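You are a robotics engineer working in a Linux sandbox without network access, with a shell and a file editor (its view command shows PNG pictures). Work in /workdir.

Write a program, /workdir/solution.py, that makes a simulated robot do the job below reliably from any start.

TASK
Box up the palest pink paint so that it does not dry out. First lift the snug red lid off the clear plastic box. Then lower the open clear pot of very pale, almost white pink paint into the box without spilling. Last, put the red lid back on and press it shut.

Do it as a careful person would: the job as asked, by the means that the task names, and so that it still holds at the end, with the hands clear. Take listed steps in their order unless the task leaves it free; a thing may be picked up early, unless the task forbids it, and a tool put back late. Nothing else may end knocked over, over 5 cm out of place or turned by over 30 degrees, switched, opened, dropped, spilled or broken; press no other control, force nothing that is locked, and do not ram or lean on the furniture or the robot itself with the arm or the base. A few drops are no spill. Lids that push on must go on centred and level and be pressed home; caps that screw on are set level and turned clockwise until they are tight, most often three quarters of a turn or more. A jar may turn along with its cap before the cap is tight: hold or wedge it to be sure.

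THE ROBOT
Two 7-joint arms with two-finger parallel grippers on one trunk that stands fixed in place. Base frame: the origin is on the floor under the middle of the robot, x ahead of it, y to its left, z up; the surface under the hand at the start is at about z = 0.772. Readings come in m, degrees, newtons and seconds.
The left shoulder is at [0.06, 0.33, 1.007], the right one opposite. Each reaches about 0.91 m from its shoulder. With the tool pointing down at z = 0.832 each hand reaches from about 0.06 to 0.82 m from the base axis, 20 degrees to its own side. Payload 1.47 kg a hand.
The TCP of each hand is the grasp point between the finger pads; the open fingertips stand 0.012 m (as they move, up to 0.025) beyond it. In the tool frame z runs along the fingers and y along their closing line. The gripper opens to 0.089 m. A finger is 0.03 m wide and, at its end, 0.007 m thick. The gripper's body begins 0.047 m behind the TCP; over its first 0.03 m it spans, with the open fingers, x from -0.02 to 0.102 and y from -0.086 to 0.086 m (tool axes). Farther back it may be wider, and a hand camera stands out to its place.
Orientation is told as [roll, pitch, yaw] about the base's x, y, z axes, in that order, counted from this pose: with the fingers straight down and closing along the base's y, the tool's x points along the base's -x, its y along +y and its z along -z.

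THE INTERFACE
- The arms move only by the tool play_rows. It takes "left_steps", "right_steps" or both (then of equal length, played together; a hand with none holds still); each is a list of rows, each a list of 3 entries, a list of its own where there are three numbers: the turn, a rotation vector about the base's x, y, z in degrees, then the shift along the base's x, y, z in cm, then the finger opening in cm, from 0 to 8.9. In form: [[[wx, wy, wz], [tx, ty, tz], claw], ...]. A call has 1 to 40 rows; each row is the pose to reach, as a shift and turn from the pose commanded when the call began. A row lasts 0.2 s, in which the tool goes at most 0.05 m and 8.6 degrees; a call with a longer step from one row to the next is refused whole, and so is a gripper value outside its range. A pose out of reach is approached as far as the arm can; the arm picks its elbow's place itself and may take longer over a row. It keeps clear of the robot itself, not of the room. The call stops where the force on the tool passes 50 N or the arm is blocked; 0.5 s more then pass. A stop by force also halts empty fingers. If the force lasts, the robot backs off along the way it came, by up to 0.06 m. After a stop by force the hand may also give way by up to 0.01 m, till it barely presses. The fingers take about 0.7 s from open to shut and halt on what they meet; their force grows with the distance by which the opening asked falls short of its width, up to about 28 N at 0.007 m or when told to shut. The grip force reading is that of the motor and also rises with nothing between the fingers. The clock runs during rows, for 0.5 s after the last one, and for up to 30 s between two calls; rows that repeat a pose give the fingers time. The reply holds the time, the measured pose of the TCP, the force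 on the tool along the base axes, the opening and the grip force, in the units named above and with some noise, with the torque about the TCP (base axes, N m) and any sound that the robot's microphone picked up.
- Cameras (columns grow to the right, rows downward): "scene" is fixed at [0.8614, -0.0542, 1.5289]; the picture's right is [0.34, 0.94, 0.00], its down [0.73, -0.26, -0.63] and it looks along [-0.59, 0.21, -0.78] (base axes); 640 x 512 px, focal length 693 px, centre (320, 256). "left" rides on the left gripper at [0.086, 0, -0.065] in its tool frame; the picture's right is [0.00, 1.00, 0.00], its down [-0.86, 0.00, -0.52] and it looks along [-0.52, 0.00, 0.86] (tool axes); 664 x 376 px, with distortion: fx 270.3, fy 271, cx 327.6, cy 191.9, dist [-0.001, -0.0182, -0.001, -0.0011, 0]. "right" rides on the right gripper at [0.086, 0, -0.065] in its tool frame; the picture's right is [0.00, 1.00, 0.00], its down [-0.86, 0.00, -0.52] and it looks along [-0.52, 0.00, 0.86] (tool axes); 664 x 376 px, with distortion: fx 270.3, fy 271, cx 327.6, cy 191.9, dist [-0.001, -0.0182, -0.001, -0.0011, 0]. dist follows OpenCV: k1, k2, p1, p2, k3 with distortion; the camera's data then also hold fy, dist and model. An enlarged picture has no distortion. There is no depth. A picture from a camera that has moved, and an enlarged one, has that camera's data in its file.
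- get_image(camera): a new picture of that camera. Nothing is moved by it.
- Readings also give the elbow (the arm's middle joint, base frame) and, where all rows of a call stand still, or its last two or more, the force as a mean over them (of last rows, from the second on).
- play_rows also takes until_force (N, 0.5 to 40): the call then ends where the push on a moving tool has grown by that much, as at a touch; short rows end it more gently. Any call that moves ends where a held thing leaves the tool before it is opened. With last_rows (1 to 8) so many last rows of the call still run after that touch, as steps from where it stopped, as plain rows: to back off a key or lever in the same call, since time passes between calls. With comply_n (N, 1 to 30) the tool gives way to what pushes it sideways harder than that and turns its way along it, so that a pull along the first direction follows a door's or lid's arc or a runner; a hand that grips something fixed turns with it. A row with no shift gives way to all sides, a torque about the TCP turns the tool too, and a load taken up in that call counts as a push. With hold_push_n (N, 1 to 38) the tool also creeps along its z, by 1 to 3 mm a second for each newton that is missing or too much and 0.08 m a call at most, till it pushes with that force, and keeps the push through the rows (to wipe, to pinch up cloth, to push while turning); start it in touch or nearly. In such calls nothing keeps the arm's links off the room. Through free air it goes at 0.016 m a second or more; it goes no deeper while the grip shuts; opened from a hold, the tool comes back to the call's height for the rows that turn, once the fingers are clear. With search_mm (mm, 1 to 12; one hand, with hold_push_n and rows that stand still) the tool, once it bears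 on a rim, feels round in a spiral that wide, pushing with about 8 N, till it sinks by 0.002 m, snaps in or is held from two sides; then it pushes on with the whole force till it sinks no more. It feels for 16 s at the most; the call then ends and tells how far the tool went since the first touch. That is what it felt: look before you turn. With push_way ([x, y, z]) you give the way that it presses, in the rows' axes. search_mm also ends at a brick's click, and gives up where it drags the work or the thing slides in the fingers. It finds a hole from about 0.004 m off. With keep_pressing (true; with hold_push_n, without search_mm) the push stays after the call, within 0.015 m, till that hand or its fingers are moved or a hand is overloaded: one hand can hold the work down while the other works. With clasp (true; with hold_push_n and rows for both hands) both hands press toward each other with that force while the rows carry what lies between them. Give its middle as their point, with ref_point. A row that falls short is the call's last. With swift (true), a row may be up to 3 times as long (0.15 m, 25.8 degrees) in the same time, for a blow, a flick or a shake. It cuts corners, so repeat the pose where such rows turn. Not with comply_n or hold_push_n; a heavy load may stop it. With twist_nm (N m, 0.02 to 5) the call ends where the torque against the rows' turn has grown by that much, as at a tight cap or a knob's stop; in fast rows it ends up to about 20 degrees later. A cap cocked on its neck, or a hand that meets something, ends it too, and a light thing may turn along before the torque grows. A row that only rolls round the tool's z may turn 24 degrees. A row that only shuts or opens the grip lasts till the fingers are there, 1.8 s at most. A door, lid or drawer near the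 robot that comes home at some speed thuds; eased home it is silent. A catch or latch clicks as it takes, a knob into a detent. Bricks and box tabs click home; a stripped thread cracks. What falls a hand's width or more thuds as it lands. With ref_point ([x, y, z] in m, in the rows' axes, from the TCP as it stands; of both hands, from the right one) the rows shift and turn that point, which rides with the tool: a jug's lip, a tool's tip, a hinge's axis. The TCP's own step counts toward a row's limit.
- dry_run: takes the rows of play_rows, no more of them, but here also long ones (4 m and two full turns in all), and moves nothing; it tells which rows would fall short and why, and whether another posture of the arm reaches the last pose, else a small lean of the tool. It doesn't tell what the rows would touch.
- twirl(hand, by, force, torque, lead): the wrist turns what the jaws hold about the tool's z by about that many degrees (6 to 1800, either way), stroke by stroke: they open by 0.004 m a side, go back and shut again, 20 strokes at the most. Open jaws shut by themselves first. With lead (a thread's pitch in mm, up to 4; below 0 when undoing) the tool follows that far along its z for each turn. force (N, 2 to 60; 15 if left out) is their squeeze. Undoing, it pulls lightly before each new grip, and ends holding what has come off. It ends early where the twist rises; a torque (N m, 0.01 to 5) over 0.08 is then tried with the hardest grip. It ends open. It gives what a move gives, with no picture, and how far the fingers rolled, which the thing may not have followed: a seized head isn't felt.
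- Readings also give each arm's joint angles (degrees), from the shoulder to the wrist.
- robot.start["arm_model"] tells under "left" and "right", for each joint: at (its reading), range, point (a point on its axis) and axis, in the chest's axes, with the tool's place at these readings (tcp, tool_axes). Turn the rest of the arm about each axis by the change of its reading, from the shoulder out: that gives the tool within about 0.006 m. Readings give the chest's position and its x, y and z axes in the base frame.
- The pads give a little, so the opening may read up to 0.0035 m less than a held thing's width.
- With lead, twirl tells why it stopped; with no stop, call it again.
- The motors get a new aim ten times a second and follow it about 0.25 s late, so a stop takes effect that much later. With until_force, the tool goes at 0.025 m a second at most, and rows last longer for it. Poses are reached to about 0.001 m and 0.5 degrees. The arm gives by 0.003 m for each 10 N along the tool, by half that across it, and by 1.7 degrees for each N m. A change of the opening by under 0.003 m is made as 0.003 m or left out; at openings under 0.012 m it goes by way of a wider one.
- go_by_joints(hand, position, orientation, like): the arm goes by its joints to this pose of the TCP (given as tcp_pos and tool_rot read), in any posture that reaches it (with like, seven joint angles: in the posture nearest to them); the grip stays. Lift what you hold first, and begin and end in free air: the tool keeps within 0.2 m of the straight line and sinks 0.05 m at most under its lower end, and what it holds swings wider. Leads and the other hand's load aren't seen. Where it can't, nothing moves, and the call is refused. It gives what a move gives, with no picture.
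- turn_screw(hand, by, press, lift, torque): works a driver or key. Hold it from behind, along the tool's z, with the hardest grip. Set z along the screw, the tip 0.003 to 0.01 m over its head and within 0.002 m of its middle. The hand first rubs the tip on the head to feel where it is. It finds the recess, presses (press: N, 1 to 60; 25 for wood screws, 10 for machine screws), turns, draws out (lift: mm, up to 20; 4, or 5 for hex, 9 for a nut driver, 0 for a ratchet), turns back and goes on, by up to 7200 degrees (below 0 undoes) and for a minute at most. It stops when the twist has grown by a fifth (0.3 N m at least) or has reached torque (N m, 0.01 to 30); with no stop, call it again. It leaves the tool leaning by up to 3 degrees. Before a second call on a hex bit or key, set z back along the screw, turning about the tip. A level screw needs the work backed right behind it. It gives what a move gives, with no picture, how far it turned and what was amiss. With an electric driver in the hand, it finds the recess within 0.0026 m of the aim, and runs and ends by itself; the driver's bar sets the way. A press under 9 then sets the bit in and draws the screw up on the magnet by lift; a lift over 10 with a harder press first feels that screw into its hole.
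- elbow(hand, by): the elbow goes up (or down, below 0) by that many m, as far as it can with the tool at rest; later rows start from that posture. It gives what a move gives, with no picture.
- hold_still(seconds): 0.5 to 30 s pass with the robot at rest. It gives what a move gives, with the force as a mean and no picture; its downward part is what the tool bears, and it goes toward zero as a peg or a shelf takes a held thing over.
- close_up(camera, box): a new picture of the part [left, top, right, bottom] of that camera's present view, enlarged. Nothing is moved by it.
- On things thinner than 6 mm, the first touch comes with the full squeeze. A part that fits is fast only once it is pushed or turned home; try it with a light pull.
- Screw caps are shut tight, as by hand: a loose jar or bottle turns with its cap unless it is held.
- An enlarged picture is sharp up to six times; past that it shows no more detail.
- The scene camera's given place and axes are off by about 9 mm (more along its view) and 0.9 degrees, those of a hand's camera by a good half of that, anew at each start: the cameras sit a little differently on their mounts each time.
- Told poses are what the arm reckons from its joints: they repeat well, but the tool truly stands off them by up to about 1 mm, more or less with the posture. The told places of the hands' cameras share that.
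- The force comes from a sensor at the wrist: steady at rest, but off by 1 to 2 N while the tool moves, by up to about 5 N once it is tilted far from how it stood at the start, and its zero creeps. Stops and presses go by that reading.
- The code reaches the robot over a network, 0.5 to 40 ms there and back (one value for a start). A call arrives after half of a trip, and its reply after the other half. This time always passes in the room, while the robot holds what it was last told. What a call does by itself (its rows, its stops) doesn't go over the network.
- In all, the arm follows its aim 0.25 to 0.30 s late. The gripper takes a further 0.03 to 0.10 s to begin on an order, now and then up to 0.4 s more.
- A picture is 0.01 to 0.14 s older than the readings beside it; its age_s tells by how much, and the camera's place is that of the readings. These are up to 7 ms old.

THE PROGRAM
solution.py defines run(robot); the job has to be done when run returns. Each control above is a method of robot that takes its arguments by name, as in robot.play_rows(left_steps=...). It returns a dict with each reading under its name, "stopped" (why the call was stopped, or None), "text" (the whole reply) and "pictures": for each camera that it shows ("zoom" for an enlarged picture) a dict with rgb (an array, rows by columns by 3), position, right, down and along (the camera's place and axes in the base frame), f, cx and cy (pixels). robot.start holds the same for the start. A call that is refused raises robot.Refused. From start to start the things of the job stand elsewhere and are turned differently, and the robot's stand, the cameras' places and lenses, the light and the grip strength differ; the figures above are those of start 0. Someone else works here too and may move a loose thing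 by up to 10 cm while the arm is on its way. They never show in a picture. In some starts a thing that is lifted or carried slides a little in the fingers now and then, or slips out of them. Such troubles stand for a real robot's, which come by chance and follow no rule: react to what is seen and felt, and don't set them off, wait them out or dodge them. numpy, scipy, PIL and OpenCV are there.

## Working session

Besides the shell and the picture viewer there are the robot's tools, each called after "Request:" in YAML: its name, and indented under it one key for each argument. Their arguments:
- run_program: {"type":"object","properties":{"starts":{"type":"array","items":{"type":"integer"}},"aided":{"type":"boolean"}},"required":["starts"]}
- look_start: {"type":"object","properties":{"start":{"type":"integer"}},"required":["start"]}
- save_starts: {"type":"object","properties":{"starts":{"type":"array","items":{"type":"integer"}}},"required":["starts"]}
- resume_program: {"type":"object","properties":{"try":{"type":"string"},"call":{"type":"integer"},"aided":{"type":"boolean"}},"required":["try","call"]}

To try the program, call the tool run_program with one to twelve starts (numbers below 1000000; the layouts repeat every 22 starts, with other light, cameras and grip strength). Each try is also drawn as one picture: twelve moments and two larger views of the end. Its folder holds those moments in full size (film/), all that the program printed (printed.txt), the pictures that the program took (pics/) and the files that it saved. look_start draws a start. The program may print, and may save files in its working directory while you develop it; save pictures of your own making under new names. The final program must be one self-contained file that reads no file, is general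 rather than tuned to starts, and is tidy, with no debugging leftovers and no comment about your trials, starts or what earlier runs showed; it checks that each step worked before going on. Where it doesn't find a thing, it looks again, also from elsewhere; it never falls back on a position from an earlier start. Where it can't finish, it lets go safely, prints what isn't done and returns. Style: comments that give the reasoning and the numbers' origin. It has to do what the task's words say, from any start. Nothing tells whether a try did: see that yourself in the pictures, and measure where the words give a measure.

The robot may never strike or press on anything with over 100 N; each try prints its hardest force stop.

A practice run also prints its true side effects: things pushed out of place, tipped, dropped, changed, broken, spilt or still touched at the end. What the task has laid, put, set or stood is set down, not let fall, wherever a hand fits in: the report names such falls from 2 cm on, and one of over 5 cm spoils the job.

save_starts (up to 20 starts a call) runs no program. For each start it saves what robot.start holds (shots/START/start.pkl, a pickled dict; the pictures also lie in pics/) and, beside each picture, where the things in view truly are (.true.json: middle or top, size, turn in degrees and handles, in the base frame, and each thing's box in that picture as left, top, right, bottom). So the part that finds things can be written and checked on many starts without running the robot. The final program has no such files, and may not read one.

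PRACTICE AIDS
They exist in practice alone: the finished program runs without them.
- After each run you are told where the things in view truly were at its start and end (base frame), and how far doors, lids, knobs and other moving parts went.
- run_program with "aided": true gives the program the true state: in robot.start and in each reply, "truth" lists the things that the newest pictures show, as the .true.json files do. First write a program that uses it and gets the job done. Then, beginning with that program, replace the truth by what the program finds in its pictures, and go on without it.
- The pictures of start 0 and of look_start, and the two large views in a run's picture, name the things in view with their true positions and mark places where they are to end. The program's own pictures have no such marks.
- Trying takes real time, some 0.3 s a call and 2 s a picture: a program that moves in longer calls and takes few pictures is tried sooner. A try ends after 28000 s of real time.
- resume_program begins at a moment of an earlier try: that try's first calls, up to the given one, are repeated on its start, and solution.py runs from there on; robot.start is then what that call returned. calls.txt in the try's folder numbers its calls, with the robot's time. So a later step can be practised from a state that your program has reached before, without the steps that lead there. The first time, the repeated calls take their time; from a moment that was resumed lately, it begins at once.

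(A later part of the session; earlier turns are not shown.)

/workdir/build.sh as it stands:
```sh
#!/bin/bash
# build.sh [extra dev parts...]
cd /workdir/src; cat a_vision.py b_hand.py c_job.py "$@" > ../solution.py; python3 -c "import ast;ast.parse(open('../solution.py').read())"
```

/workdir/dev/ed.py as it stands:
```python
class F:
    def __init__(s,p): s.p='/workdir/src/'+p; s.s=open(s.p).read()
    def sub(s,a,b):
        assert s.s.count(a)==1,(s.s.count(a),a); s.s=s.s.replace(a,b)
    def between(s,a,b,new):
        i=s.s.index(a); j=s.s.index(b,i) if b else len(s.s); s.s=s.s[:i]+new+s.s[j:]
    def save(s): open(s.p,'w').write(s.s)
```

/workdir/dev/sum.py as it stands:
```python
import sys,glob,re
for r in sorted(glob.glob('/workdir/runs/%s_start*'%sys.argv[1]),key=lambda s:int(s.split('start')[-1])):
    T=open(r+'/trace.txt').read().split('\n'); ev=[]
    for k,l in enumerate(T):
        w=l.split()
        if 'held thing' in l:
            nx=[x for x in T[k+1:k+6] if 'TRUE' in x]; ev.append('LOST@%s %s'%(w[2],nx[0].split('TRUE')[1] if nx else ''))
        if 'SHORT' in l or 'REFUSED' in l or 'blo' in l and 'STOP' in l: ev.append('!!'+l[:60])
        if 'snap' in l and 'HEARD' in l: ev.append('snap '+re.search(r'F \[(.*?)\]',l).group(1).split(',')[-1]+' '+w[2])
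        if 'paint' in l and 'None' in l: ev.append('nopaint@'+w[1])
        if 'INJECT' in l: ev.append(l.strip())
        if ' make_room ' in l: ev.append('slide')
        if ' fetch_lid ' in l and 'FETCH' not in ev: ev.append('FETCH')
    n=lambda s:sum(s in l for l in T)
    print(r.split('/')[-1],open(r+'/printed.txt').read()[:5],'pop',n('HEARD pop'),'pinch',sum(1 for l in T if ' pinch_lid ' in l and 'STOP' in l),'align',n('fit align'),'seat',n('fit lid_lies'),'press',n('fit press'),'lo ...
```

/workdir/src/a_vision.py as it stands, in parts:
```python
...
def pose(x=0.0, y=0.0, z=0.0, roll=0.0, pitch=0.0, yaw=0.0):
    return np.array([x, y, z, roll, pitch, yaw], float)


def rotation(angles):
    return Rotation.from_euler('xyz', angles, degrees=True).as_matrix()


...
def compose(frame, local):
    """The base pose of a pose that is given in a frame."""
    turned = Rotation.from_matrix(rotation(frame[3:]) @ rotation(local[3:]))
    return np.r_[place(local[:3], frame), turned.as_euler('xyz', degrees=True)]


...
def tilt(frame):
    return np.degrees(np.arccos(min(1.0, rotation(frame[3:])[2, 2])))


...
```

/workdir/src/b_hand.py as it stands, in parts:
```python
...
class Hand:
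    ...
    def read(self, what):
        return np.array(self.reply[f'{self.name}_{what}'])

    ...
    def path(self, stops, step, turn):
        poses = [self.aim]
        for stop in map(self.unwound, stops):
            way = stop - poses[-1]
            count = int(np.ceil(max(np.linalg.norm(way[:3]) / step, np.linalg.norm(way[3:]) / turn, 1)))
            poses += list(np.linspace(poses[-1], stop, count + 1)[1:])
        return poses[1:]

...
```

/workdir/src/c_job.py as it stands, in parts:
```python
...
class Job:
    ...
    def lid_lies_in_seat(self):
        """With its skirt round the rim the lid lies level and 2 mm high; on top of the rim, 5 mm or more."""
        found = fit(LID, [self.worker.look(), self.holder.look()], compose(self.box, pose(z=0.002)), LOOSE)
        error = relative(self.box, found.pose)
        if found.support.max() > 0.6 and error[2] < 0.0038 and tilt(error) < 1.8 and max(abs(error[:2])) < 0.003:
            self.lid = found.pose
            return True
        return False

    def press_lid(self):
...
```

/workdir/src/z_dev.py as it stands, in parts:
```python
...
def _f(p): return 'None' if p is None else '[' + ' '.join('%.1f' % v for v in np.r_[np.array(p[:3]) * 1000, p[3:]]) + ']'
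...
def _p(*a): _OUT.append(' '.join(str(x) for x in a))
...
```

Request:
run_program:
  starts: [20,8,14,1,16,4]
  aided: true

```text
start 20: the program ran to its end; ended at 189 s after 159 calls; force stops 0; side effects: none; picture: runs/044_start20/film.png
truly, at the start (base frame, m): odds box middle [0.58, 0.05, 0.802], turned 0.0 degrees; pot of pale pink paint middle [0.723, -0.071, 0.799], turned -159.0 degrees; lid middle [0.58, 0.05, 0.831], turned 0.0 degrees
truly, at the end (base frame, m): odds box middle [0.58, 0.049, 0.802], turned 0.0 degrees; pot of pale pink paint middle [0.59, 0.046, 0.803], turned -73.0 degrees; lid middle [0.58, 0.049, 0.831], turned 1.0 degrees; pot of violet paint middle [0.827, 0.005, 0.799], turned -143.0 degrees; pot of violet paint middle [0.821, 0.169, 0.799], turned -139.0 degrees; rinse jar middle [0.81, -0.245, 0.822], turned -90.0 degrees; canvas middle [0.835, -0.4, 0.78], turned -88.0 degrees; pot of violet paint middle [0.881, 0.112, 0.855], turned -121.0 degrees; pot lid middle [0.881, 0.111, 0.822], turned -125.0 degrees; pot of violet paint middle [0.881, 0.111, 0.799], turned -125.0 degrees
Done: the pot is in the box and the lid is shut.
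t 189.2

start 8: the program ran to its end; ended at 188 s after 131 calls; force stops 0; side effects: none; picture: runs/044_start8/film.png
truly, at the start (base frame, m): odds box middle [0.48, 0.0, 0.802], turned 0.0 degrees; pot of pale pink paint middle [0.573, 0.15, 0.799], turned -51.0 degrees; lid middle [0.48, 0.0, 0.831], turned 0.0 degrees
truly, at the end (base frame, m): odds box middle [0.48, 0.001, 0.802], turned 0.0 degrees; lid middle [0.48, 0.001, 0.831], turned -1.0 degrees; finished canvas middle [0.52, 0.43, 0.756], turned -99.0 degrees; pot of cobalt paint middle [0.681, 0.436, 0.775], turned -131.0 degrees; pot of cobalt paint middle [0.767, 0.351, 0.775], turned -141.0 degrees; pot of violet paint middle [0.727, -0.045, 0.799], turned -143.0 degrees; pot of cobalt paint middle [0.763, 0.437, 0.775], turned -109.0 degrees; pot of violet paint middle [0.721, 0.119, 0.799], turned -139.0 degrees; cup of sky blue paint middle [0.749, 0.533, 0.775], turned -126.0 degrees; pot of violet paint middle [0.781, 0.062, 0.855], turned -121.0 degrees; pot lid middle [0.781, 0.061, 0.822], turned -125.0 degrees; pot of violet paint middle [0.781, 0.061, 0.799], turned -125.0 degrees; sheet of paper middle [0.5, 0.69, 0.748], its own corners [[0.421, 0.791, 0.748], [0.432, 0.581, 0.749], [0.58, 0.589, 0.748], [0.569, 0.799, 0.748]], 100% lying open
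Done: the pot is in the box and the lid is shut.
t 188.3

start 14: the program ran to its end; ended at 185 s after 130 calls; force stops 0; side effects: none; picture: runs/044_start14/film.png
truly, at the start (base frame, m): odds box middle [0.53, 0.05, 0.802], turned 0.0 degrees; pot of pale pink paint middle [0.635, -0.057, 0.799], turned 77.0 degrees; lid middle [0.53, 0.05, 0.831], turned 0.0 degrees; rinse jar middle [0.76, -0.245, 0.822], turned -90.0 degrees; finished canvas middle [0.57, 0.48, 0.756], turned -99.0 degrees; pot of violet paint middle [0.771, 0.169, 0.799], turned -139.0 degrees; pot of violet paint middle [0.777, 0.005, 0.799], turned -143.0 degrees
truly, at the end (base frame, m): odds box middle [0.531, 0.049, 0.802], turned 0.0 degrees; lid middle [0.531, 0.049, 0.831], turned 0.0 degrees; rinse jar middle [0.76, -0.245, 0.822], turned -90.0 degrees; pot of violet paint middle [0.777, 0.005, 0.799], turned -143.0 degrees; canvas middle [0.785, -0.4, 0.78], turned -88.0 degrees; pot of violet paint middle [0.771, 0.169, 0.799], turned -139.0 degrees; pot of violet paint middle [0.831, 0.112, 0.855], turned -121.0 degrees; pot lid middle [0.831, 0.111, 0.822], turned -125.0 degrees; pot of violet paint middle [0.831, 0.111, 0.799], turned -125.0 degrees; canvas middle [0.785, -0.58, 0.78], turned -93.0 degrees
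Done: the pot is in the box and the lid is shut.
t 184.9

start 1: the program ran to its end; ended at 152 s after 116 calls; force stops 0; side effects: none; picture: runs/044_start1/film.png
truly, at the start (base frame, m): odds box middle [0.53, -0.05, 0.802], turned 0.0 degrees; pot of pale pink paint middle [0.661, -0.171, 0.799], turned -147.0 degrees; lid middle [0.53, -0.05, 0.831], turned 0.0 degrees; finished canvas middle [0.57, 0.38, 0.756], turned -99.0 degrees; pot of violet paint middle [0.771, 0.069, 0.799], turned -139.0 degrees; rinse jar middle [0.76, -0.345, 0.822], turned -90.0 degrees
truly, at the end (base frame, m): odds box middle [0.53, -0.05, 0.802], turned 0.0 degrees; pot of pale pink paint middle [0.542, -0.054, 0.803], turned -52.0 degrees; lid middle [0.53, -0.05, 0.831], turned 0.0 degrees; rinse jar middle [0.76, -0.345, 0.822], turned -90.0 degrees; pot of violet paint middle [0.777, -0.095, 0.799], turned -143.0 degrees; pot of violet paint middle [0.771, 0.069, 0.799], turned -139.0 degrees; canvas middle [0.785, -0.5, 0.78], turned -88.0 degrees; pot of violet paint middle [0.831, 0.012, 0.855], turned -121.0 degrees; pot lid middle [0.831, 0.011, 0.822], turned -125.0 degrees; pot of violet paint middle [0.831, 0.011, 0.799], turned -125.0 degrees
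Done: the pot is in the box and the lid is shut.
t 151.7

start 16: the program ran to its end; ended at 220 s after 191 calls; force stops 0; side effects: none; picture: runs/044_start16/film.png
truly, at the start (base frame, m): odds box middle [0.53, -0.05, 0.802], turned 0.0 degrees; pot of pale pink paint middle [0.669, 0.058, 0.799], turned 93.0 degrees; lid middle [0.53, -0.05, 0.831], turned 0.0 degrees
truly, at the end (base frame, m): odds box middle [0.53, -0.051, 0.802], turned 0.0 degrees; lid middle [0.53, -0.051, 0.831], turned 0.0 degrees; finished canvas middle [0.57, 0.38, 0.756], turned -99.0 degrees; pot of cobalt paint middle [0.731, 0.386, 0.775], turned -131.0 degrees; pot of violet paint middle [0.777, -0.095, 0.799], turned -143.0 degrees; pot of violet paint middle [0.771, 0.069, 0.799], turned -139.0 degrees; sheet of paper middle [0.55, 0.64, 0.748], its own corners [[0.471, 0.741, 0.748], [0.482, 0.531, 0.749], [0.63, 0.539, 0.748], [0.619, 0.749, 0.748]], 100% lying open; pot of cobalt paint middle [0.813, 0.387, 0.775], turned -109.0 degrees; cup of sky blue paint middle [0.799, 0.483, 0.775], turned -126.0 degrees; pot of cobalt paint middle [0.817, 0.301, 0.775], turned -141.0 degrees; pot of violet paint middle [0.831, 0.012, 0.855], turned -121.0 degrees; pot lid middle [0.831, 0.011, 0.822], turned -125.0 degrees; pot of violet paint middle [0.831, 0.011, 0.799], turned -125.0 degrees
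Done: the pot is in the box and the lid is shut.
t 219.8

start 4: the program ran to its end; ended at 153 s after 111 calls; force stops 0; side effects: none; picture: runs/044_start4/film.png
truly, at the start (base frame, m): odds box middle [0.58, 0.0, 0.802], turned 0.0 degrees; pot of pale pink paint middle [0.67, 0.111, 0.799], turned 0.0 degrees; lid middle [0.58, 0.0, 0.831], turned 0.0 degrees; finished canvas middle [0.62, 0.43, 0.756], turned -99.0 degrees
truly, at the end (base frame, m): odds box middle [0.58, -0.001, 0.802], turned 1.0 degrees; pot of pale pink paint middle [0.593, -0.003, 0.803], turned 0.0 degrees; lid middle [0.58, -0.001, 0.831], turned 1.0 degrees; finished canvas middle [0.62, 0.43, 0.756], turned -99.0 degrees; pot of violet paint middle [0.827, -0.045, 0.799], turned -143.0 degrees; pot of violet paint middle [0.821, 0.119, 0.799], turned -139.0 degrees; pot of cobalt paint middle [0.781, 0.436, 0.775], turned -131.0 degrees; pot of violet paint middle [0.881, 0.062, 0.855], turned -121.0 degrees; pot lid middle [0.881, 0.061, 0.822], turned -125.0 degrees; pot of violet paint middle [0.881, 0.061, 0.799], turned -125.0 degrees
Done: the pot is in the box and the lid is shut.
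t 153.0
```

```bash
cd /workdir && ./build.sh; r=$(ls runs | tail -1 | cut -c1-3); python dev/sum.py $r; for d in runs/${r}_start*; do echo == $d; awk '/INJECT/{f=1} /measure_box/{if(f)exit} f' $d/trace.txt | cut -c1-110; done
```

```text
044_start1 Done: pop 1 pinch 2 align 3 seat 1 press 1 locate 3 ['nopaint@tie_cameras', 'LOST@park_lid  lid [0.537, 0.101, 0.785] yaw 2.0 tilt 3', 'INJECT slide 0.028 tilt -9', 'snap  29.7 press_lid']
044_start4 Done: pop 1 pinch 2 align 3 seat 1 press 1 locate 3 ['INJECT slide 0.024 tilt 0', 'snap  19.1 press_lid']
044_start8 Done: pop 1 pinch 2 align 2 seat 1 press 1 locate 3 ['INJECT slide 0.023 tilt 9', 'nopaint@put_pot_in', 'nopaint@search_pot', 'snap  22.9 press_lid']
044_start14 Done: pop 1 pinch 2 align 2 seat 1 press 1 locate 3 ['INJECT slide 0.032 tilt 9', 'nopaint@put_pot_in', 'nopaint@search_pot', 'snap  19.1 press_lid']
044_start16 Done: pop 1 pinch 5 align 11 seat 4 press 1 locate 6 ['nopaint@tie_cameras', 'INJECT slide 0.027 tilt 0', 'snap  27.6 press_lid']
044_start20 Done: pop 1 pinch 4 align 7 seat 2 press 1 locate 5 ['INJECT slide 0.031 tilt -9', 'snap  19.1 press_lid']
== runs/044_start1
   INJECT slide 0.028 tilt -9
 66  94.7 lower_pot_in r [620.7 -126.9 915.5 0.0 -8.9 -148.4] F [0.0, -0.3, -1.1] w 0.0653    
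        TRUE pot [0.615, -0.13, 0.881] yaw -110.0 tilt 9
 67  97.9 lower_pot_in r [543.0 -47.0 915.6 0.1 -8.9 -89.9] F [-0.1, 0.2, -1.9] w 0.0653    
        TRUE pot [0.543, -0.053, 0.881] yaw -52.0 tilt 9
 68 101.7 set_pot_down r [542.7 -47.9 843.8 0.0 -8.9 -90.0] F [0.2, -0.1, -1.9] w 0.0649 STOP stopped in row 1
        TRUE pot [0.542, -0.053, 0.809] yaw -52.0 tilt 6
 69 102.8 set_pot_down r [543.0 -47.9 840.5 0.0 -8.8 -90.0] F [0.0, 0.1, -0.6] w 0.0653 STOP stopped in row 2 
        TRUE pot [0.543, -0.052, 0.806] yaw -52.0 tilt 5
 70 103.7 set_pot_down r [542.9 -47.8 840.4 0.0 -8.9 -90.0] F [-0.2, -0.2, -0.7] w 0.0649 STOP stopped in row 
 71 104.9 lower_pot_in r [542.9 -47.8 840.4 0.0 -8.9 -90.0] F [-0.1, 0.3, -0.3] w 0.0819    
        TRUE pot [0.542, -0.054, 0.803] yaw -52.0 tilt 0
 72 106.2 lower_pot_in r [542.6 -48.1 900.2 0.0 -8.8 -90.0] F [-0.1, -0.1, -0.7] w 0.0819    
 73 107.2 put_pot_in r [542.1 -47.4 960.0 0.0 -8.8 -89.9] F [0.4, 0.0, -0.5] w 0.0819    
== runs/044_start14
   INJECT slide 0.032 tilt 9
 66 102.6 lower_pot_in r [541.4 48.6 915.2 0.2 8.9 -89.7] F [0.1, 0.0, -1.7] w 0.0641    
        TRUE pot [0.542, 0.054, 0.877] yaw 76.0 tilt 9
 67 104.4 set_pot_down r [541.1 49.5 892.7 0.2 9.0 -89.7] F [0.3, 0.0, 0.1] w 0.0641 STOP stopped in row 6 (ri
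        TRUE pot [0.542, 0.055, 0.855] yaw 76.0 tilt 9
 68 107.8 lower_pot_in r [635.4 -56.8 914.5 0.2 8.9 -89.7] F [-0.2, 0.0, -1.3] w 0.0641    
        TRUE pot [0.636, -0.051, 0.877] yaw 76.0 tilt 9
 69 111.7 set_pot_down r [635.1 -56.3 841.1 0.2 9.0 -89.7] F [0.4, 0.7, -0.5] w 0.0641 STOP stopped in row 14 
        TRUE pot [0.636, -0.051, 0.803] yaw 76.0 tilt 9
 70 112.7 set_pot_down r [635.1 -56.2 841.0 0.2 9.0 -89.7] F [0.3, 0.6, -0.1] w 0.0641 STOP stopped in row 2 (
 71 113.8 lower_pot_in r [635.1 -56.2 841.0 0.2 9.0 -89.7] F [0.2, 0.0, -0.1] w 0.0823    
        TRUE pot [0.635, -0.048, 0.799] yaw 75.0 tilt 0
 72 115.1 lower_pot_in r [634.6 -56.2 900.8 0.2 9.0 -89.7] F [0.1, -0.1, -0.6] w 0.0823    
 73 116.1 put_pot_in r [634.8 -56.4 959.4 0.2 8.9 -89.7] F [0.5, 0.0, -0.3] w 0.0823    
      paint put_pot_in 20 None
 76 118.6 search_pot r [624.3 -39.1 1017.6 -0.2 -0.3 -59.9] F [0.3, 0.2, -0.5] w 0.0823    
      paint search_pot 21 None
 78 121.5 search_pot r [622.1 -77.6 1017.6 0.0 14.8 -120.1] F [0.2, 0.0, -0.1] w 0.0823    
      paint search_pot 22 [634.5 -48.0 818.0 0.0 0.0 0.0]
 81 123.7 grip_pot r [634.1 -47.7 930.3 -0.1 -0.3 -89.4] F [0.2, 0.1, -0.2] w 0.0888    
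      paint grip_pot 23 [634.0 -47.0 818.0 0.0 0.0 0.0]
 83 125.1 grip_pot r [634.3 -47.7 870.4 0.0 -0.3 -89.6] F [0.1, -0.3, 0.2] w 0.0888    
      paint grip_pot 24 [634.5 -48.0 818.0 0.0 0.0 0.0]
 85 128.8 grip_pot r [634.0 -48.0 804.4 -0.1 -0.3 -89.5] F [0.2, 0.1, 0.0] w 0.0888    
 86 130.7 grip_pot r [634.1 -48.1 804.7 -0.1 -0.3 -89.5] F [0.2, 0.1, 0.0] w 0.0636    
 87 135.6 lower_pot_in r [541.7 49.4 914.3 0.0 -0.3 -89.5] F [0.1, 0.1, -1.7] w 0.0636    
        TRUE pot [0.542, 0.049, 0.909] yaw 75.0 tilt 0
 88 140.9 set_pot_down r [541.8 50.0 808.3 0.0 -0.3 -89.5] F [-0.6, -0.3, 0.7] w 0.0636 STOP stopped in row 20
        TRUE pot [0.542, 0.049, 0.803] yaw 75.0 tilt 0
 89 142.0 lower_pot_in r [541.8 50.0 808.3 0.0 -0.3 -89.5] F [0.0, 0.0, -0.1] w 0.082    
 90 143.4 lower_pot_in r [541.6 48.7 868.6 0.0 -0.3 -89.5] F [0.1, 0.4, 0.1] w 0.082    
 91 144.5 put_pot_in r [541.4 48.8 959.6 -0.1 -0.3 -89.5] F [0.2, 0.1, -0.6] w 0.082    
== runs/044_start16
   INJECT slide 0.027 tilt 0
 64  99.3 lower_pot_in l [624.5 18.2 914.9 0.2 -0.1 148.5] F [0.1, 0.1, -1.1] w 0.0651    
        TRUE pot [0.624, 0.02, 0.882] yaw 62.0 tilt 0
 65 102.5 lower_pot_in l [541.9 -53.3 915.2 -0.1 -0.1 90.0] F [0.6, -0.1, -1.2] w 0.0651    
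        TRUE pot [0.543, -0.051, 0.882] yaw 4.0 tilt 0
 66 106.7 set_pot_down l [541.7 -53.5 836.5 -0.1 -0.1 90.1] F [0.1, -0.6, 0.3] w 0.0651 STOP stopped in row 15
        TRUE pot [0.543, -0.052, 0.803] yaw 4.0 tilt 0
 67 107.6 set_pot_down l [541.8 -53.4 836.5 -0.1 -0.1 90.1] F [0.2, -0.5, 0.5] w 0.0651 STOP stopped in row 2 
 68 108.8 lower_pot_in l [541.8 -53.4 836.4 -0.1 -0.1 90.1] F [0.2, -0.5, 0.4] w 0.0824    
 69 110.2 lower_pot_in l [542.2 -52.7 896.0 0.0 -0.1 90.1] F [0.5, -0.5, 0.3] w 0.0824    
 70 111.3 put_pot_in l [542.4 -52.5 960.1 -0.1 -0.1 90.1] F [0.2, 0.0, 0.4] w 0.0824    
== runs/044_start20
   INJECT slide 0.031 tilt -9
 67  99.0 lower_pot_in r [675.7 -28.0 915.0 0.1 5.9 -147.6] F [0.0, -0.3, -1.6] w 0.0641    
        TRUE pot [0.673, -0.031, 0.877] yaw -130.0 tilt 8
 68 102.1 lower_pot_in r [590.7 51.5 915.1 0.1 5.9 -89.1] F [0.1, -0.2, -1.6] w 0.0641    
        TRUE pot [0.592, 0.047, 0.878] yaw -71.0 tilt 8
 69 105.9 set_pot_down r [590.7 51.2 844.0 0.1 5.9 -89.2] F [-0.2, 0.3, -1.6] w 0.0641 STOP stopped in row 14 
        TRUE pot [0.592, 0.047, 0.806] yaw -72.0 tilt 7
 70 106.9 set_pot_down r [591.1 51.5 844.0 0.1 5.9 -89.2] F [-0.4, -0.2, 0.5] w 0.0641 STOP stopped in row 2 (
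 71 108.0 lower_pot_in r [590.3 51.0 844.0 0.1 5.9 -89.2] F [-0.1, 0.1, -0.1] w 0.0823    
        TRUE pot [0.591, 0.046, 0.803] yaw -73.0 tilt 0
 72 109.1 lower_pot_in r [589.5 51.1 903.8 0.1 5.9 -89.2] F [-0.1, -0.1, -0.1] w 0.0823    
 73 110.1 put_pot_in r [589.6 51.8 959.6 0.1 5.9 -89.1] F [0.1, 0.2, -0.5] w 0.0823    
== runs/044_start4
   INJECT slide 0.024 tilt 0
 64 102.0 lower_pot_in l [592.8 -1.6 914.7 0.1 -0.2 90.2] F [0.0, 0.0, -1.6] w 0.0655    
        TRUE pot [0.593, -0.002, 0.884] yaw 0.0 tilt 0
 65 106.3 set_pot_down l [593.0 -2.0 833.8 0.1 -0.1 90.2] F [0.2, -0.3, -0.1] w 0.0655 STOP stopped in row 16 
        TRUE pot [0.593, -0.003, 0.803] yaw 0.0 tilt 0
 66 107.3 set_pot_down l [593.1 -2.0 833.8 0.1 -0.1 90.2] F [-0.3, 0.3, 0.6] w 0.0655 STOP stopped in row 2 (l
 67 108.4 lower_pot_in l [593.1 -2.0 833.8 0.1 -0.1 90.2] F [-0.1, 0.1, 0.2] w 0.0816    
 68 109.6 lower_pot_in l [592.4 -1.6 893.4 0.1 -0.1 90.2] F [0.0, 0.0, 0.0] w 0.0816    
 69 110.6 put_pot_in l [593.1 -1.8 959.5 0.2 -0.1 90.2] F [0.0, 0.1, -0.2] w 0.0816    
== runs/044_start8
   INJECT slide 0.023 tilt 9
 66 101.9 lower_pot_in l [491.9 -0.0 915.1 0.0 9.0 89.6] F [0.3, 0.2, -1.4] w 0.0644    
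        TRUE pot [0.492, -0.005, 0.886] yaw -50.0 tilt 9
 67 104.1 set_pot_down l [492.1 0.2 883.1 0.0 9.0 89.6] F [0.3, -0.2, -1.2] w 0.0644 STOP stopped in row 7 (le
        TRUE pot [0.492, -0.006, 0.855] yaw -50.0 tilt 11
 68 108.3 lower_pot_in l [573.6 149.8 914.2 0.1 9.1 89.2] F [0.0, -0.3, -1.2] w 0.0644    
        TRUE pot [0.574, 0.144, 0.886] yaw -51.0 tilt 11
 69 112.6 set_pot_down l [574.0 149.2 832.2 0.1 9.1 89.2] F [0.2, 0.1, -1.4] w 0.0644 STOP stopped in row 16 (
        TRUE pot [0.574, 0.144, 0.804] yaw -51.0 tilt 10
 70 113.6 set_pot_down l [574.4 148.8 831.9 0.0 9.0 89.2] F [-0.1, 0.0, -0.2] w 0.0644 STOP stopped in row 2 (
 71 114.8 lower_pot_in l [573.2 148.8 831.8 0.0 9.0 89.2] F [0.2, -0.3, 0.2] w 0.0816    
        TRUE pot [0.575, 0.139, 0.799] yaw -47.0 tilt 0
 72 116.0 lower_pot_in l [572.8 150.0 892.1 0.0 9.0 89.2] F [0.0, 0.1, 0.3] w 0.0816    
 73 117.0 put_pot_in l [573.3 149.6 959.5 0.0 9.0 89.2] F [0.2, 0.2, 0.1] w 0.0816    
      paint put_pot_in 20 None
 76 119.4 search_pot l [562.1 132.8 1018.3 0.0 0.0 59.9] F [0.1, 0.0, 0.1] w 0.0816    
      paint search_pot 21 None
 78 122.4 search_pot l [560.0 171.9 1017.2 0.0 15.2 120.1] F [-0.1, 0.2, 0.3] w 0.0816    
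      paint search_pot 22 [575.3 138.3 818.0 0.0 0.0 0.0]
 81 124.9 grip_pot l [574.9 139.0 930.4 0.2 0.0 89.7] F [0.0, 0.0, 0.2] w 0.0884    
      paint grip_pot 23 [574.5 137.5 818.0 0.0 0.0 0.0]
 83 126.4 grip_pot l [574.0 138.4 870.2 -0.1 -0.1 89.3] F [0.1, -0.2, 0.5] w 0.0884    
      paint grip_pot 24 [575.5 138.0 818.0 0.0 0.0 0.0]
 85 130.0 grip_pot l [575.0 138.8 805.1 0.0 -0.1 89.3] F [0.0, 0.0, 0.3] w 0.0884    
 86 131.4 grip_pot l [575.0 138.8 805.1 0.0 -0.1 89.4] F [0.2, 0.3, 0.4] w 0.0632    
 87 134.4 lower_pot_in l [563.1 118.4 915.0 0.0 -0.1 89.3] F [0.2, 0.1, -1.3] w 0.0632    
        TRUE pot [0.563, 0.119, 0.909] yaw -47.0 tilt 0
 88 137.4 lower_pot_in l [491.8 0.8 915.0 0.0 -0.1 89.3] F [0.3, -0.3, -1.3] w 0.0632    
        TRUE pot [0.492, 0.001, 0.909] yaw -47.0 tilt 0
 89 142.7 set_pot_down l [491.9 0.1 808.9 0.0 0.0 89.3] F [0.2, 0.2, 0.6] w 0.0632 STOP stopped in row 20 (lef
        TRUE pot [0.492, 0.0, 0.803] yaw -47.0 tilt 0
 90 143.8 lower_pot_in l [491.9 -0.0 808.9 0.0 0.0 89.3] F [0.5, -0.1, 0.4] w 0.0816    
 91 145.2 lower_pot_in l [492.1 0.3 869.1 0.0 0.0 89.3] F [0.4, -0.1, 0.4] w 0.0816    
 92 146.4 put_pot_in l [491.5 0.6 960.2 0.0 0.0 89.3] F [0.2, -0.1, 0.1] w 0.0816    
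```

```bash
cd /workdir; md5sum solution.py; cat src/a_vision.py src/b_hand.py src/c_job.py | md5sum; grep -n "fit tie\|fit measure" runs/044_start16/trace.txt | cut -c1-190; awk '/put_pot_in/{f=1} f' runs/044_start16/trace.txt | grep -v " pinch_lid l .* w 0.0[12].. *$" | cut -c1-150 | head -90
```

```text
35753f1f3054dd06415163336d45d782  solution.py
35753f1f3054dd06415163336d45d782  -
36:      fit tie_cameras 13 LID [530.6 -52.6 832.4 0.0 0.1 -0.2] vs guess [0.9 -0.7 0.9 0.0 0.1 -0.4] [0.93] 
37:      fit tie_cameras 13 LID [530.6 -52.6 832.4 0.0 0.1 -0.2] vs guess [0.0 0.0 0.0 0.0 0.0 0.0] [0.8] cam [2.2 -3.4 16.1 0.2 0.5 0.4]
62:      fit measure_box 16 RIM [530.2 -52.2 832.3 -0.1 0.1 0.0] vs guess [-0.3 0.3 -0.1 -0.1 -0.0 0.2] [0.92] 
83:      fit measure_box 19 RIM [530.3 -52.1 832.3 -0.2 0.1 0.1] vs guess [0.0 0.1 0.0 -0.1 -0.0 0.0] [0.89] 
 70 111.3 put_pot_in l [542.4 -52.5 960.1 -0.1 -0.1 90.1] F [0.2, 0.0, 0.4] w 0.0824    
      fit measure_box 19 RIM [530.3 -52.1 832.3 -0.2 0.1 0.1] vs guess [0.0 0.1 0.0 -0.1 -0.0 0.0] [0.89] 
 72 114.7 locate_lid l [505.8 -191.7 979.5 0.2 15.1 -180.0] F [0.3, 0.4, 0.4] w 0.0824    
      find_lid locate_lid 20 ('[529.3 -192.7 788.1 1.3 -3.6 -0.6]', 1.0, '[0.2 0.1 0.5 1.3 0.6 0.2]')
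      fit lid_still_there 21 LID [530.8 -193.0 786.3 -0.0 -2.8 -0.8] vs guess [1.4 -0.3 -1.9 -1.4 0.7 -0.2] [0.93] 
 78 120.2 pinch_lid l [530.2 -149.8 814.6 0.3 2.8 179.2] F [0.2, -0.2, 1.3] w 0.024 STOP stopped in row 8 (left hand): the force on th   
 84 126.7 lay_lid_on l [529.9 -149.2 884.6 0.3 2.7 179.1] F [0.3, 0.1, -0.1] w 0.0119    
        TRUE lid [0.531, -0.191, 0.855] yaw -1.0 tilt 3
 85 128.7 align_lid l [529.9 -7.9 888.8 0.4 -0.4 180.0] F [0.5, -0.2, -0.2] w 0.0119    
        TRUE lid [0.529, -0.05, 0.86] yaw 0.0 tilt 0
      fit align_lid 23 LID [530.2 -52.4 861.0 0.2 0.1 -0.6] vs guess [-0.1 -0.4 0.7 0.5 -0.1 -0.6] [0.7  0.72] 
 88 129.8 align_lid l [529.8 -6.4 872.8 1.1 -0.6 -179.5] F [-0.2, -0.4, 0.4] w 0.0119    
        TRUE lid [0.529, -0.049, 0.844] yaw 1.0 tilt 1
      fit align_lid 25 LID [530.0 -51.3 845.1 0.1 -0.0 0.0] vs guess [-0.3 0.7 -0.2 0.3 -0.2 -0.1] [0.41 0.74] 
 91 131.3 lay_lid_on l [529.8 -6.6 869.1 1.0 -0.7 -179.5] F [0.5, -0.6, 0.0] w 0.0119 STOP stopped in row 3 (left hand): the force on th   
        TRUE lid [0.53, -0.049, 0.841] yaw 1.0 tilt 1
 92 132.5 drop_grip l [529.8 -6.7 869.4 1.0 -0.7 -179.5] F [0.1, -0.5, 0.4] w 0.0224    
        TRUE lid [0.53, -0.048, 0.838] yaw 1.0 tilt 9
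 93 133.7 drop_grip l [529.8 -7.1 899.7 1.0 -0.6 -179.5] F [-0.4, -0.5, 0.4] w 0.0224    
      fit lid_lies_in_seat 27 LID [530.2 -50.3 838.7 -8.0 0.1 0.0] vs guess [-0.1 1.8 4.4 -7.8 -0.0 -0.0] [0.66 0.82] 
 96 135.4 locate_lid l [505.4 -52.4 1006.6 0.0 14.8 -180.0] F [0.5, 0.1, 0.5] w 0.0224    
      find_lid locate_lid 28 ('[529.1 -49.9 838.7 -7.3 1.4 0.3]', 0.89, '[0.3 0.1 0.6 1.1 0.8 0.2]')
      fit lid_still_there 29 LID [530.2 -49.9 839.4 -9.3 0.5 -0.2] vs guess [1.1 -0.1 0.7 -2.0 -0.8 -0.6] [0.93] 
102 141.0 pinch_lid l [530.8 -3.0 859.9 9.5 -0.4 179.6] F [0.1, 0.1, 0.7] w 0.0224 STOP stopped in row 9 (left hand): the force on th   
108 147.0 lay_lid_on l [529.8 -2.8 885.1 9.5 -0.4 179.7] F [0.3, 0.1, -0.2] w 0.0119    
        TRUE lid [0.529, -0.049, 0.863] yaw 0.0 tilt 9
109 148.0 align_lid l [530.1 -8.8 888.0 0.1 0.0 -179.9] F [0.3, -0.2, 0.1] w 0.0119    
        TRUE lid [0.53, -0.051, 0.858] yaw 0.0 tilt 1
      fit align_lid 31 LID [530.7 -53.0 859.8 0.8 -0.0 -0.3] vs guess [0.4 -1.0 -0.5 1.1 -0.1 -0.4] [0.76 0.62] 
112 149.1 align_lid l [529.2 -7.4 888.0 1.3 -0.2 -179.4] F [0.0, 0.0, 0.0] w 0.0119    
      fit align_lid 33 LID [530.1 -52.2 860.9 -0.2 -0.0 0.1] vs guess [-0.3 -0.2 0.6 0.1 -0.1 0.1] [0.68 0.72] 
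115 150.2 align_lid l [529.0 -7.3 872.5 1.3 -0.2 -179.4] F [0.4, 0.0, 0.2] w 0.0119    
        TRUE lid [0.529, -0.05, 0.844] yaw 1.0 tilt 2
      fit align_lid 35 LID [529.5 -52.0 845.6 -0.6 -0.7 0.3] vs guess [-0.8 0.1 0.2 -0.3 -0.8 0.2] [0.51 0.73] 
118 151.6 lay_lid_on l [529.6 -7.1 868.5 0.8 -0.9 -179.4] F [1.1, -0.3, -0.3] w 0.0119 STOP stopped in row 3 (left hand): the force on th   
        TRUE lid [0.53, -0.05, 0.841] yaw 1.0 tilt 2
119 152.8 drop_grip l [529.8 -7.4 869.6 1.0 -0.8 -179.4] F [-0.1, -0.4, 0.5] w 0.0219    
        TRUE lid [0.529, -0.049, 0.839] yaw 1.0 tilt 7
120 154.0 drop_grip l [529.5 -7.7 899.4 1.0 -0.8 -179.4] F [0.1, 0.0, -0.1] w 0.0219    
      fit lid_lies_in_seat 37 LID [529.4 -51.2 839.8 -5.2 -3.0 0.3] vs guess [-0.8 0.9 5.5 -5.0 -3.1 0.3] [0.75 0.88] 
123 156.1 locate_lid l [505.7 -52.7 1006.8 0.3 15.0 179.8] F [0.6, 0.3, 0.4] w 0.0219    
      find_lid locate_lid 38 ('[528.2 -50.7 840.2 -4.6 -2.3 0.5]', 0.9, '[0.2 0.1 0.6 1.5 0.7 0.2]')
      fit lid_still_there 39 LID [529.5 -50.8 840.1 -6.4 -2.6 0.2] vs guess [1.3 -0.1 -0.2 -1.8 -0.3 -0.3] [0.91] 
129 162.2 pinch_lid l [527.7 -5.9 862.9 6.5 2.6 180.0] F [0.3, -0.4, 0.8] w 0.0251 STOP stopped in row 9 (left hand): the force on th   
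        TRUE lid [0.529, -0.05, 0.837] yaw 1.0 tilt 5
135 169.2 lay_lid_on l [528.1 -4.8 884.3 6.3 2.5 -179.6] F [0.1, -0.1, 0.1] w 0.0119    
        TRUE lid [0.529, -0.05, 0.858] yaw 1.0 tilt 5
136 170.0 align_lid l [529.9 -8.0 886.4 0.4 -0.4 -179.7] F [0.3, -0.1, 0.0] w 0.0119    
        TRUE lid [0.53, -0.05, 0.856] yaw 0.0 tilt 3
      fit align_lid 41 LID [529.5 -52.1 857.1 3.0 -0.3 -0.0] vs guess [-0.8 -0.1 -3.2 3.3 -0.4 -0.1] [0.79 0.82] 
139 171.2 align_lid l [531.0 -5.6 887.0 3.8 -0.8 -179.6] F [0.3, -0.5, 0.1] w 0.0119    
        TRUE lid [0.53, -0.049, 0.859] yaw 1.0 tilt 1
      fit align_lid 43 LID [530.5 -51.2 860.0 -0.4 0.1 0.0] vs guess [0.2 0.8 -0.3 -0.1 0.0 -0.0] [0.79 0.8 ] 
142 172.4 align_lid l [531.4 -5.8 872.1 3.7 -0.8 -179.6] F [0.3, 0.2, 0.0] w 0.0119    
        TRUE lid [0.531, -0.049, 0.844] yaw 1.0 tilt 1
      fit align_lid 45 LID [531.1 -51.6 845.0 0.3 -0.1 -0.0] vs guess [0.8 0.4 -0.4 0.5 -0.2 -0.1] [0.52 0.75] 
145 174.2 lay_lid_on l [531.2 -5.6 866.1 4.2 -0.8 -179.2] F [0.3, 0.3, -0.1] w 0.0119 STOP stopped in row 4 (left hand): the force on th   
        TRUE lid [0.531, -0.049, 0.84] yaw 1.0 tilt 4
146 175.4 drop_grip l [531.4 -5.5 867.3 4.2 -0.8 -179.2] F [0.1, 0.0, 0.3] w 0.0219    
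        TRUE lid [0.531, -0.049, 0.838] yaw 1.0 tilt 9
147 176.6 drop_grip l [530.2 -5.4 896.8 4.2 -0.8 -179.2] F [-0.4, -0.4, 0.3] w 0.0219    
      fit lid_lies_in_seat 47 LID [531.0 -50.9 839.1 -8.2 -0.1 0.3] vs guess [0.7 1.2 4.8 -7.9 -0.2 0.2] [0.64 0.78] 
150 178.3 locate_lid l [505.7 -50.4 1005.9 0.2 14.6 -179.8] F [0.6, 0.0, -0.3] w 0.0219    
      find_lid locate_lid 48 ('[529.6 -51.6 839.6 -6.9 1.4 0.4]', 0.91, '[0.3 0.1 0.5 1.2 0.8 0.2]')
      fit lid_still_there 49 LID [531.3 -50.9 839.5 -9.0 0.6 0.1] vs guess [1.6 0.7 0.0 -2.1 -0.8 -0.4] [0.94] 
156 183.9 pinch_lid l [531.3 -3.9 860.0 9.0 -0.8 179.8] F [0.3, 0.2, 0.8] w 0.0251 STOP stopped in row 8 (left hand): the force on th   
        TRUE lid [0.53, -0.05, 0.833] yaw 0.0 tilt 0
162 190.3 lay_lid_on l [531.1 -3.1 885.6 9.2 -0.7 -180.0] F [0.4, -0.1, 0.1] w 0.0124    
        TRUE lid [0.53, -0.048, 0.858] yaw 0.0 tilt 0
163 191.3 align_lid l [530.4 -8.0 888.0 0.0 -0.1 -179.9] F [0.0, 0.0, 0.1] w 0.0124    
        TRUE lid [0.53, -0.048, 0.853] yaw 0.0 tilt 9
      fit align_lid 51 LID [530.1 -51.0 854.3 9.8 -0.7 -0.4] vs guess [-0.2 1.0 -6.0 10.0 -0.8 -0.5] [0.54 0.85] 
166 192.6 align_lid l [530.5 -3.0 886.0 9.9 -0.9 -179.3] F [-0.1, 0.2, 0.0] w 0.0124    
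        TRUE lid [0.53, -0.049, 0.859] yaw 1.0 tilt 1
      fit align_lid 53 LID [530.2 -51.0 860.3 -0.3 0.2 0.4] vs guess [-0.1 1.0 0.0 -0.1 0.1 0.3] [0.72 0.8 ] 
169 193.7 align_lid l [529.9 -4.0 870.7 9.8 -0.9 -179.3] F [0.0, -0.2, 0.1] w 0.0124    
        TRUE lid [0.529, -0.05, 0.843] yaw 1.0 tilt 1
      fit align_lid 55 LID [529.9 -51.8 844.6 0.1 0.0 0.3] vs guess [-0.4 0.3 -0.8 0.3 -0.1 0.2] [0.41 0.74] 
172 195.6 lay_lid_on l [530.8 -3.7 863.7 10.3 -0.9 -179.3] F [-0.1, 0.0, 0.3] w 0.0124 STOP stopped in row 3 (left hand): the force on th   
        TRUE lid [0.53, -0.05, 0.839] yaw 1.0 tilt 4
173 196.8 drop_grip l [530.8 -3.7 863.7 10.3 -0.9 -179.3] F [0.1, -0.2, 0.4] w 0.0219    
        TRUE lid [0.531, -0.051, 0.833] yaw 0.0 tilt 0
174 198.0 drop_grip l [530.2 -3.5 893.4 10.3 -0.8 -179.3] F [0.6, 0.1, 0.4] w 0.0219    
      fit lid_lies_in_seat 57 LID [531.1 -53.1 833.7 0.6 0.1 -0.6] vs guess [0.8 -1.0 -0.6 0.8 -0.0 -0.7] [0.82 0.87] 
177 199.9 press_lid l [529.9 -51.6 887.1 -0.1 0.0 -179.9] F [-0.5, 0.0, 0.9] w 0.0    
178 200.7 press_lid l [529.6 -52.0 871.0 -0.1 0.0 -179.9] F [-0.3, 0.5, 0.5] w 0.0    
179 202.9 press_lid l [529.6 -52.3 860.9 -0.1 0.0 -179.9] F [-0.3, -0.5, 0.8] w 0.0 STOP stopped in row 8 (left hand): the force on th   
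180 204.3 press_lid l [529.8 -52.6 860.7 0.0 0.0 -180.0] F [-3.3, 2.4, 8.2] w 0.0    
181 205.7 press_lid l [530.4 -52.9 860.5 0.1 0.1 -180.0] F [-5.8, 3.8, 15.9] w 0.0    
182 207.1 press_lid l [530.6 -53.1 860.4 0.1 0.1 180.0] F [-8.3, 6.2, 21.4] w 0.0    
```

```bash
cd /workdir && python - <<'EOF'
import glob,re
import numpy as np
n=0;bad=0
for f in sorted(glob.glob('runs/0[3-4]*/trace.txt')+glob.glob('runs/02[5-9]*/trace.txt')):
    T=open(f).read().split('\n'); lid=box=None; laid=None; out=[]
    for k,l in enumerate(T):
        if 'TRUE lid' in l: lid=eval(re.search(r'\[.*?\]',l).group(0))
        if 'TRUE odd' in l: box=eval(re.search(r'\[.*?\]',l).group(0))
        if 'fit align_lid' in l: al=[float(x) for x in re.search(r'vs guess \[(.*?)\]',l).group(1).split()]
        if ' lay_lid_on ' in l and 'STOP' in l and 'force' in l:
            laid=(lid,box,al,re.search(r'F \[(.*?)\]',l).group(1), l.split()[3])
        if 'fit lid_lies_in_seat' in l and laid:
            e=[float(x) for x in re.search(r'vs guess \[(.*?)\]',l).group(1).split()]
            n+=1
            if not(e[2]<1.8 and np.hypot(e[3],e[4])<1.8 and max(map(abs,e[:2]))<3):
                bad+=1; print(f.split('/')[1],laid[4],'seat',e,'| last align',laid[2],'| true off',None if laid[0] is None or laid[1] is None else np.round(1000*(np.array(laid[0])-laid[1]))[:2],'F',laid[3])
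            laid=None
print(n,bad)
EOF
```

```text
026_start47 r seat [-1.1, -1.2, 5.4, 5.3, -3.3, -0.1] | last align [-0.4, -0.7, -0.9, -1.1, -0.2, -0.1] | true off [-1. -2.] F 0.1, 0.2, -0.3
026_start47 r seat [0.7, -1.6, 4.5, 8.1, -0.0, -0.2] | last align [0.6, -0.1, -0.9, -0.1, 0.2, -0.3] | true off [ 0. -1.] F 0.0, 0.3, -0.5
026_start50 l seat [-1.2, 1.0, 5.4, -5.6, -3.0, -0.1] | last align [-0.8, -0.2, -1.6, 0.2, -0.4, -0.4] | true off [-2. -1.] F 0.2, 0.3, -0.3
026_start57 l seat [0.1, 1.5, 4.4, -8.3, 0.1, -0.3] | last align [-0.7, 0.1, -1.0, -0.4, 0.5, -0.5] | true off [-1.  1.] F -0.4, -0.1, -0.1
026_start58 r seat [-1.0, -1.4, 5.5, 6.6, -3.3, 0.3] | last align [-0.8, -0.6, -0.4, 0.3, 0.2, 0.2] | true off [-1. -1.] F 0.5, -0.2, -0.6
026_start60 l seat [-1.1, 2.4, 7.6, -9.5, -2.4, -0.2] | last align [-0.8, 0.5, -0.7, -0.1, -0.1, -0.4] | true off [0. 1.] F 0.7, 0.0, -0.1
034_start76 l seat [0.4, 0.2, 3.6, -5.7, 1.3, -0.3] | last align [-0.2, 0.8, -0.9, -0.1, 0.2, -0.1] | true off [0. 2.] F -0.3, -0.1, 0.2
034_start78 l seat [-0.5, 1.4, 3.7, -6.5, -1.2, 0.1] | last align [-0.9, 1.0, 0.2, 0.0, -0.0, -0.0] | true off [-2.  2.] F 1.0, -0.2, -0.3
035_start91 r seat [-0.3, -2.5, 4.5, 8.6, 0.1, -0.1] | last align [-0.9, -0.9, -1.0, -0.2, -0.6, 0.2] | true off [-1. -2.] F 0.3, 0.0, -0.3
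044_start16 l seat [-0.1, 1.8, 4.4, -7.8, -0.0, -0.0] | last align [-0.3, 0.7, -0.2, 0.3, -0.2, -0.1] | true off [-1.  1.] F 0.5, -0.6, 0.0
044_start16 l seat [-0.8, 0.9, 5.5, -5.0, -3.1, 0.3] | last align [-0.8, 0.1, 0.2, -0.3, -0.8, 0.2] | true off [-1.  0.] F 1.1, -0.3, -0.3
044_start16 l seat [0.7, 1.2, 4.8, -7.9, -0.2, 0.2] | last align [0.8, 0.4, -0.4, 0.5, -0.2, -0.1] | true off [1. 1.] F 0.3, 0.3, -0.1
044_start20 r seat [-1.5, -0.1, 3.5, 0.2, -4.2, 0.2] | last align [-0.9, -0.6, -0.1, 0.2, -0.5, -0.1] | true off [-2.  1.] F 0.4, -0.1, 1.0
34 13
```

```bash
cd /workdir && python - <<'EOF'
import sys; sys.path.insert(0,'dev')
from ed import F
f=F('c_job.py')
f.sub("""        if found.support.max() > 0.6 and error[2] < 0.0038 and tilt(error) < 1.8 and max(abs(error[:2])) < 0.003:
            self.lid = found.pose
            return True
        return False
""","""        if found.support.max() < 0.6 or max(abs(error[:2])) > 0.003:
            return False
        self.lid = found.pose
        if tilt(error) > 1.8:
            # Its high side has caught on the rim, so the next go aims further that way, by the lid's play of 1 mm.
            uphill = -rotation(error[3:])[:2, 2]
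            self.box = compose(self.box, pose(*(0.001 * uphill / np.linalg.norm(uphill))))
            return False
        return error[2] < 0.0038
""")
f.save()
EOF
cat > src/x_bias.py <<'EOF'

# ---- staged error in the box's place before the first lay
_lay0, _bias = Job.lay_lid_on, []
_run0 = _run
def _run(robot):
    r = np.random.default_rng(int(abs(robot.start['left_tcp_pos'][0]) * 1e4 + abs(robot.start['right_tcp_pos'][1]) * 1e6))
    _bias[:] = [[(0, 0.0018), (0, -0.0025), (-0.002, 0.001), (0.0025, 0)][r.integers(4)]]; _run0(robot)
def lay_lid_on(self):
    if _bias:
        x, y = _bias.pop(); self.box = self.box + pose(x, self.worker.side * y); _p('   INJECT bias', x, y, self.worker.name)
    _p('      BOX', _f(self.box))
    return _lay0(self)
Job.lay_lid_on = lay_lid_on
EOF
./build.sh z_dev.py x_bias.py
```

```text
(no output)
```

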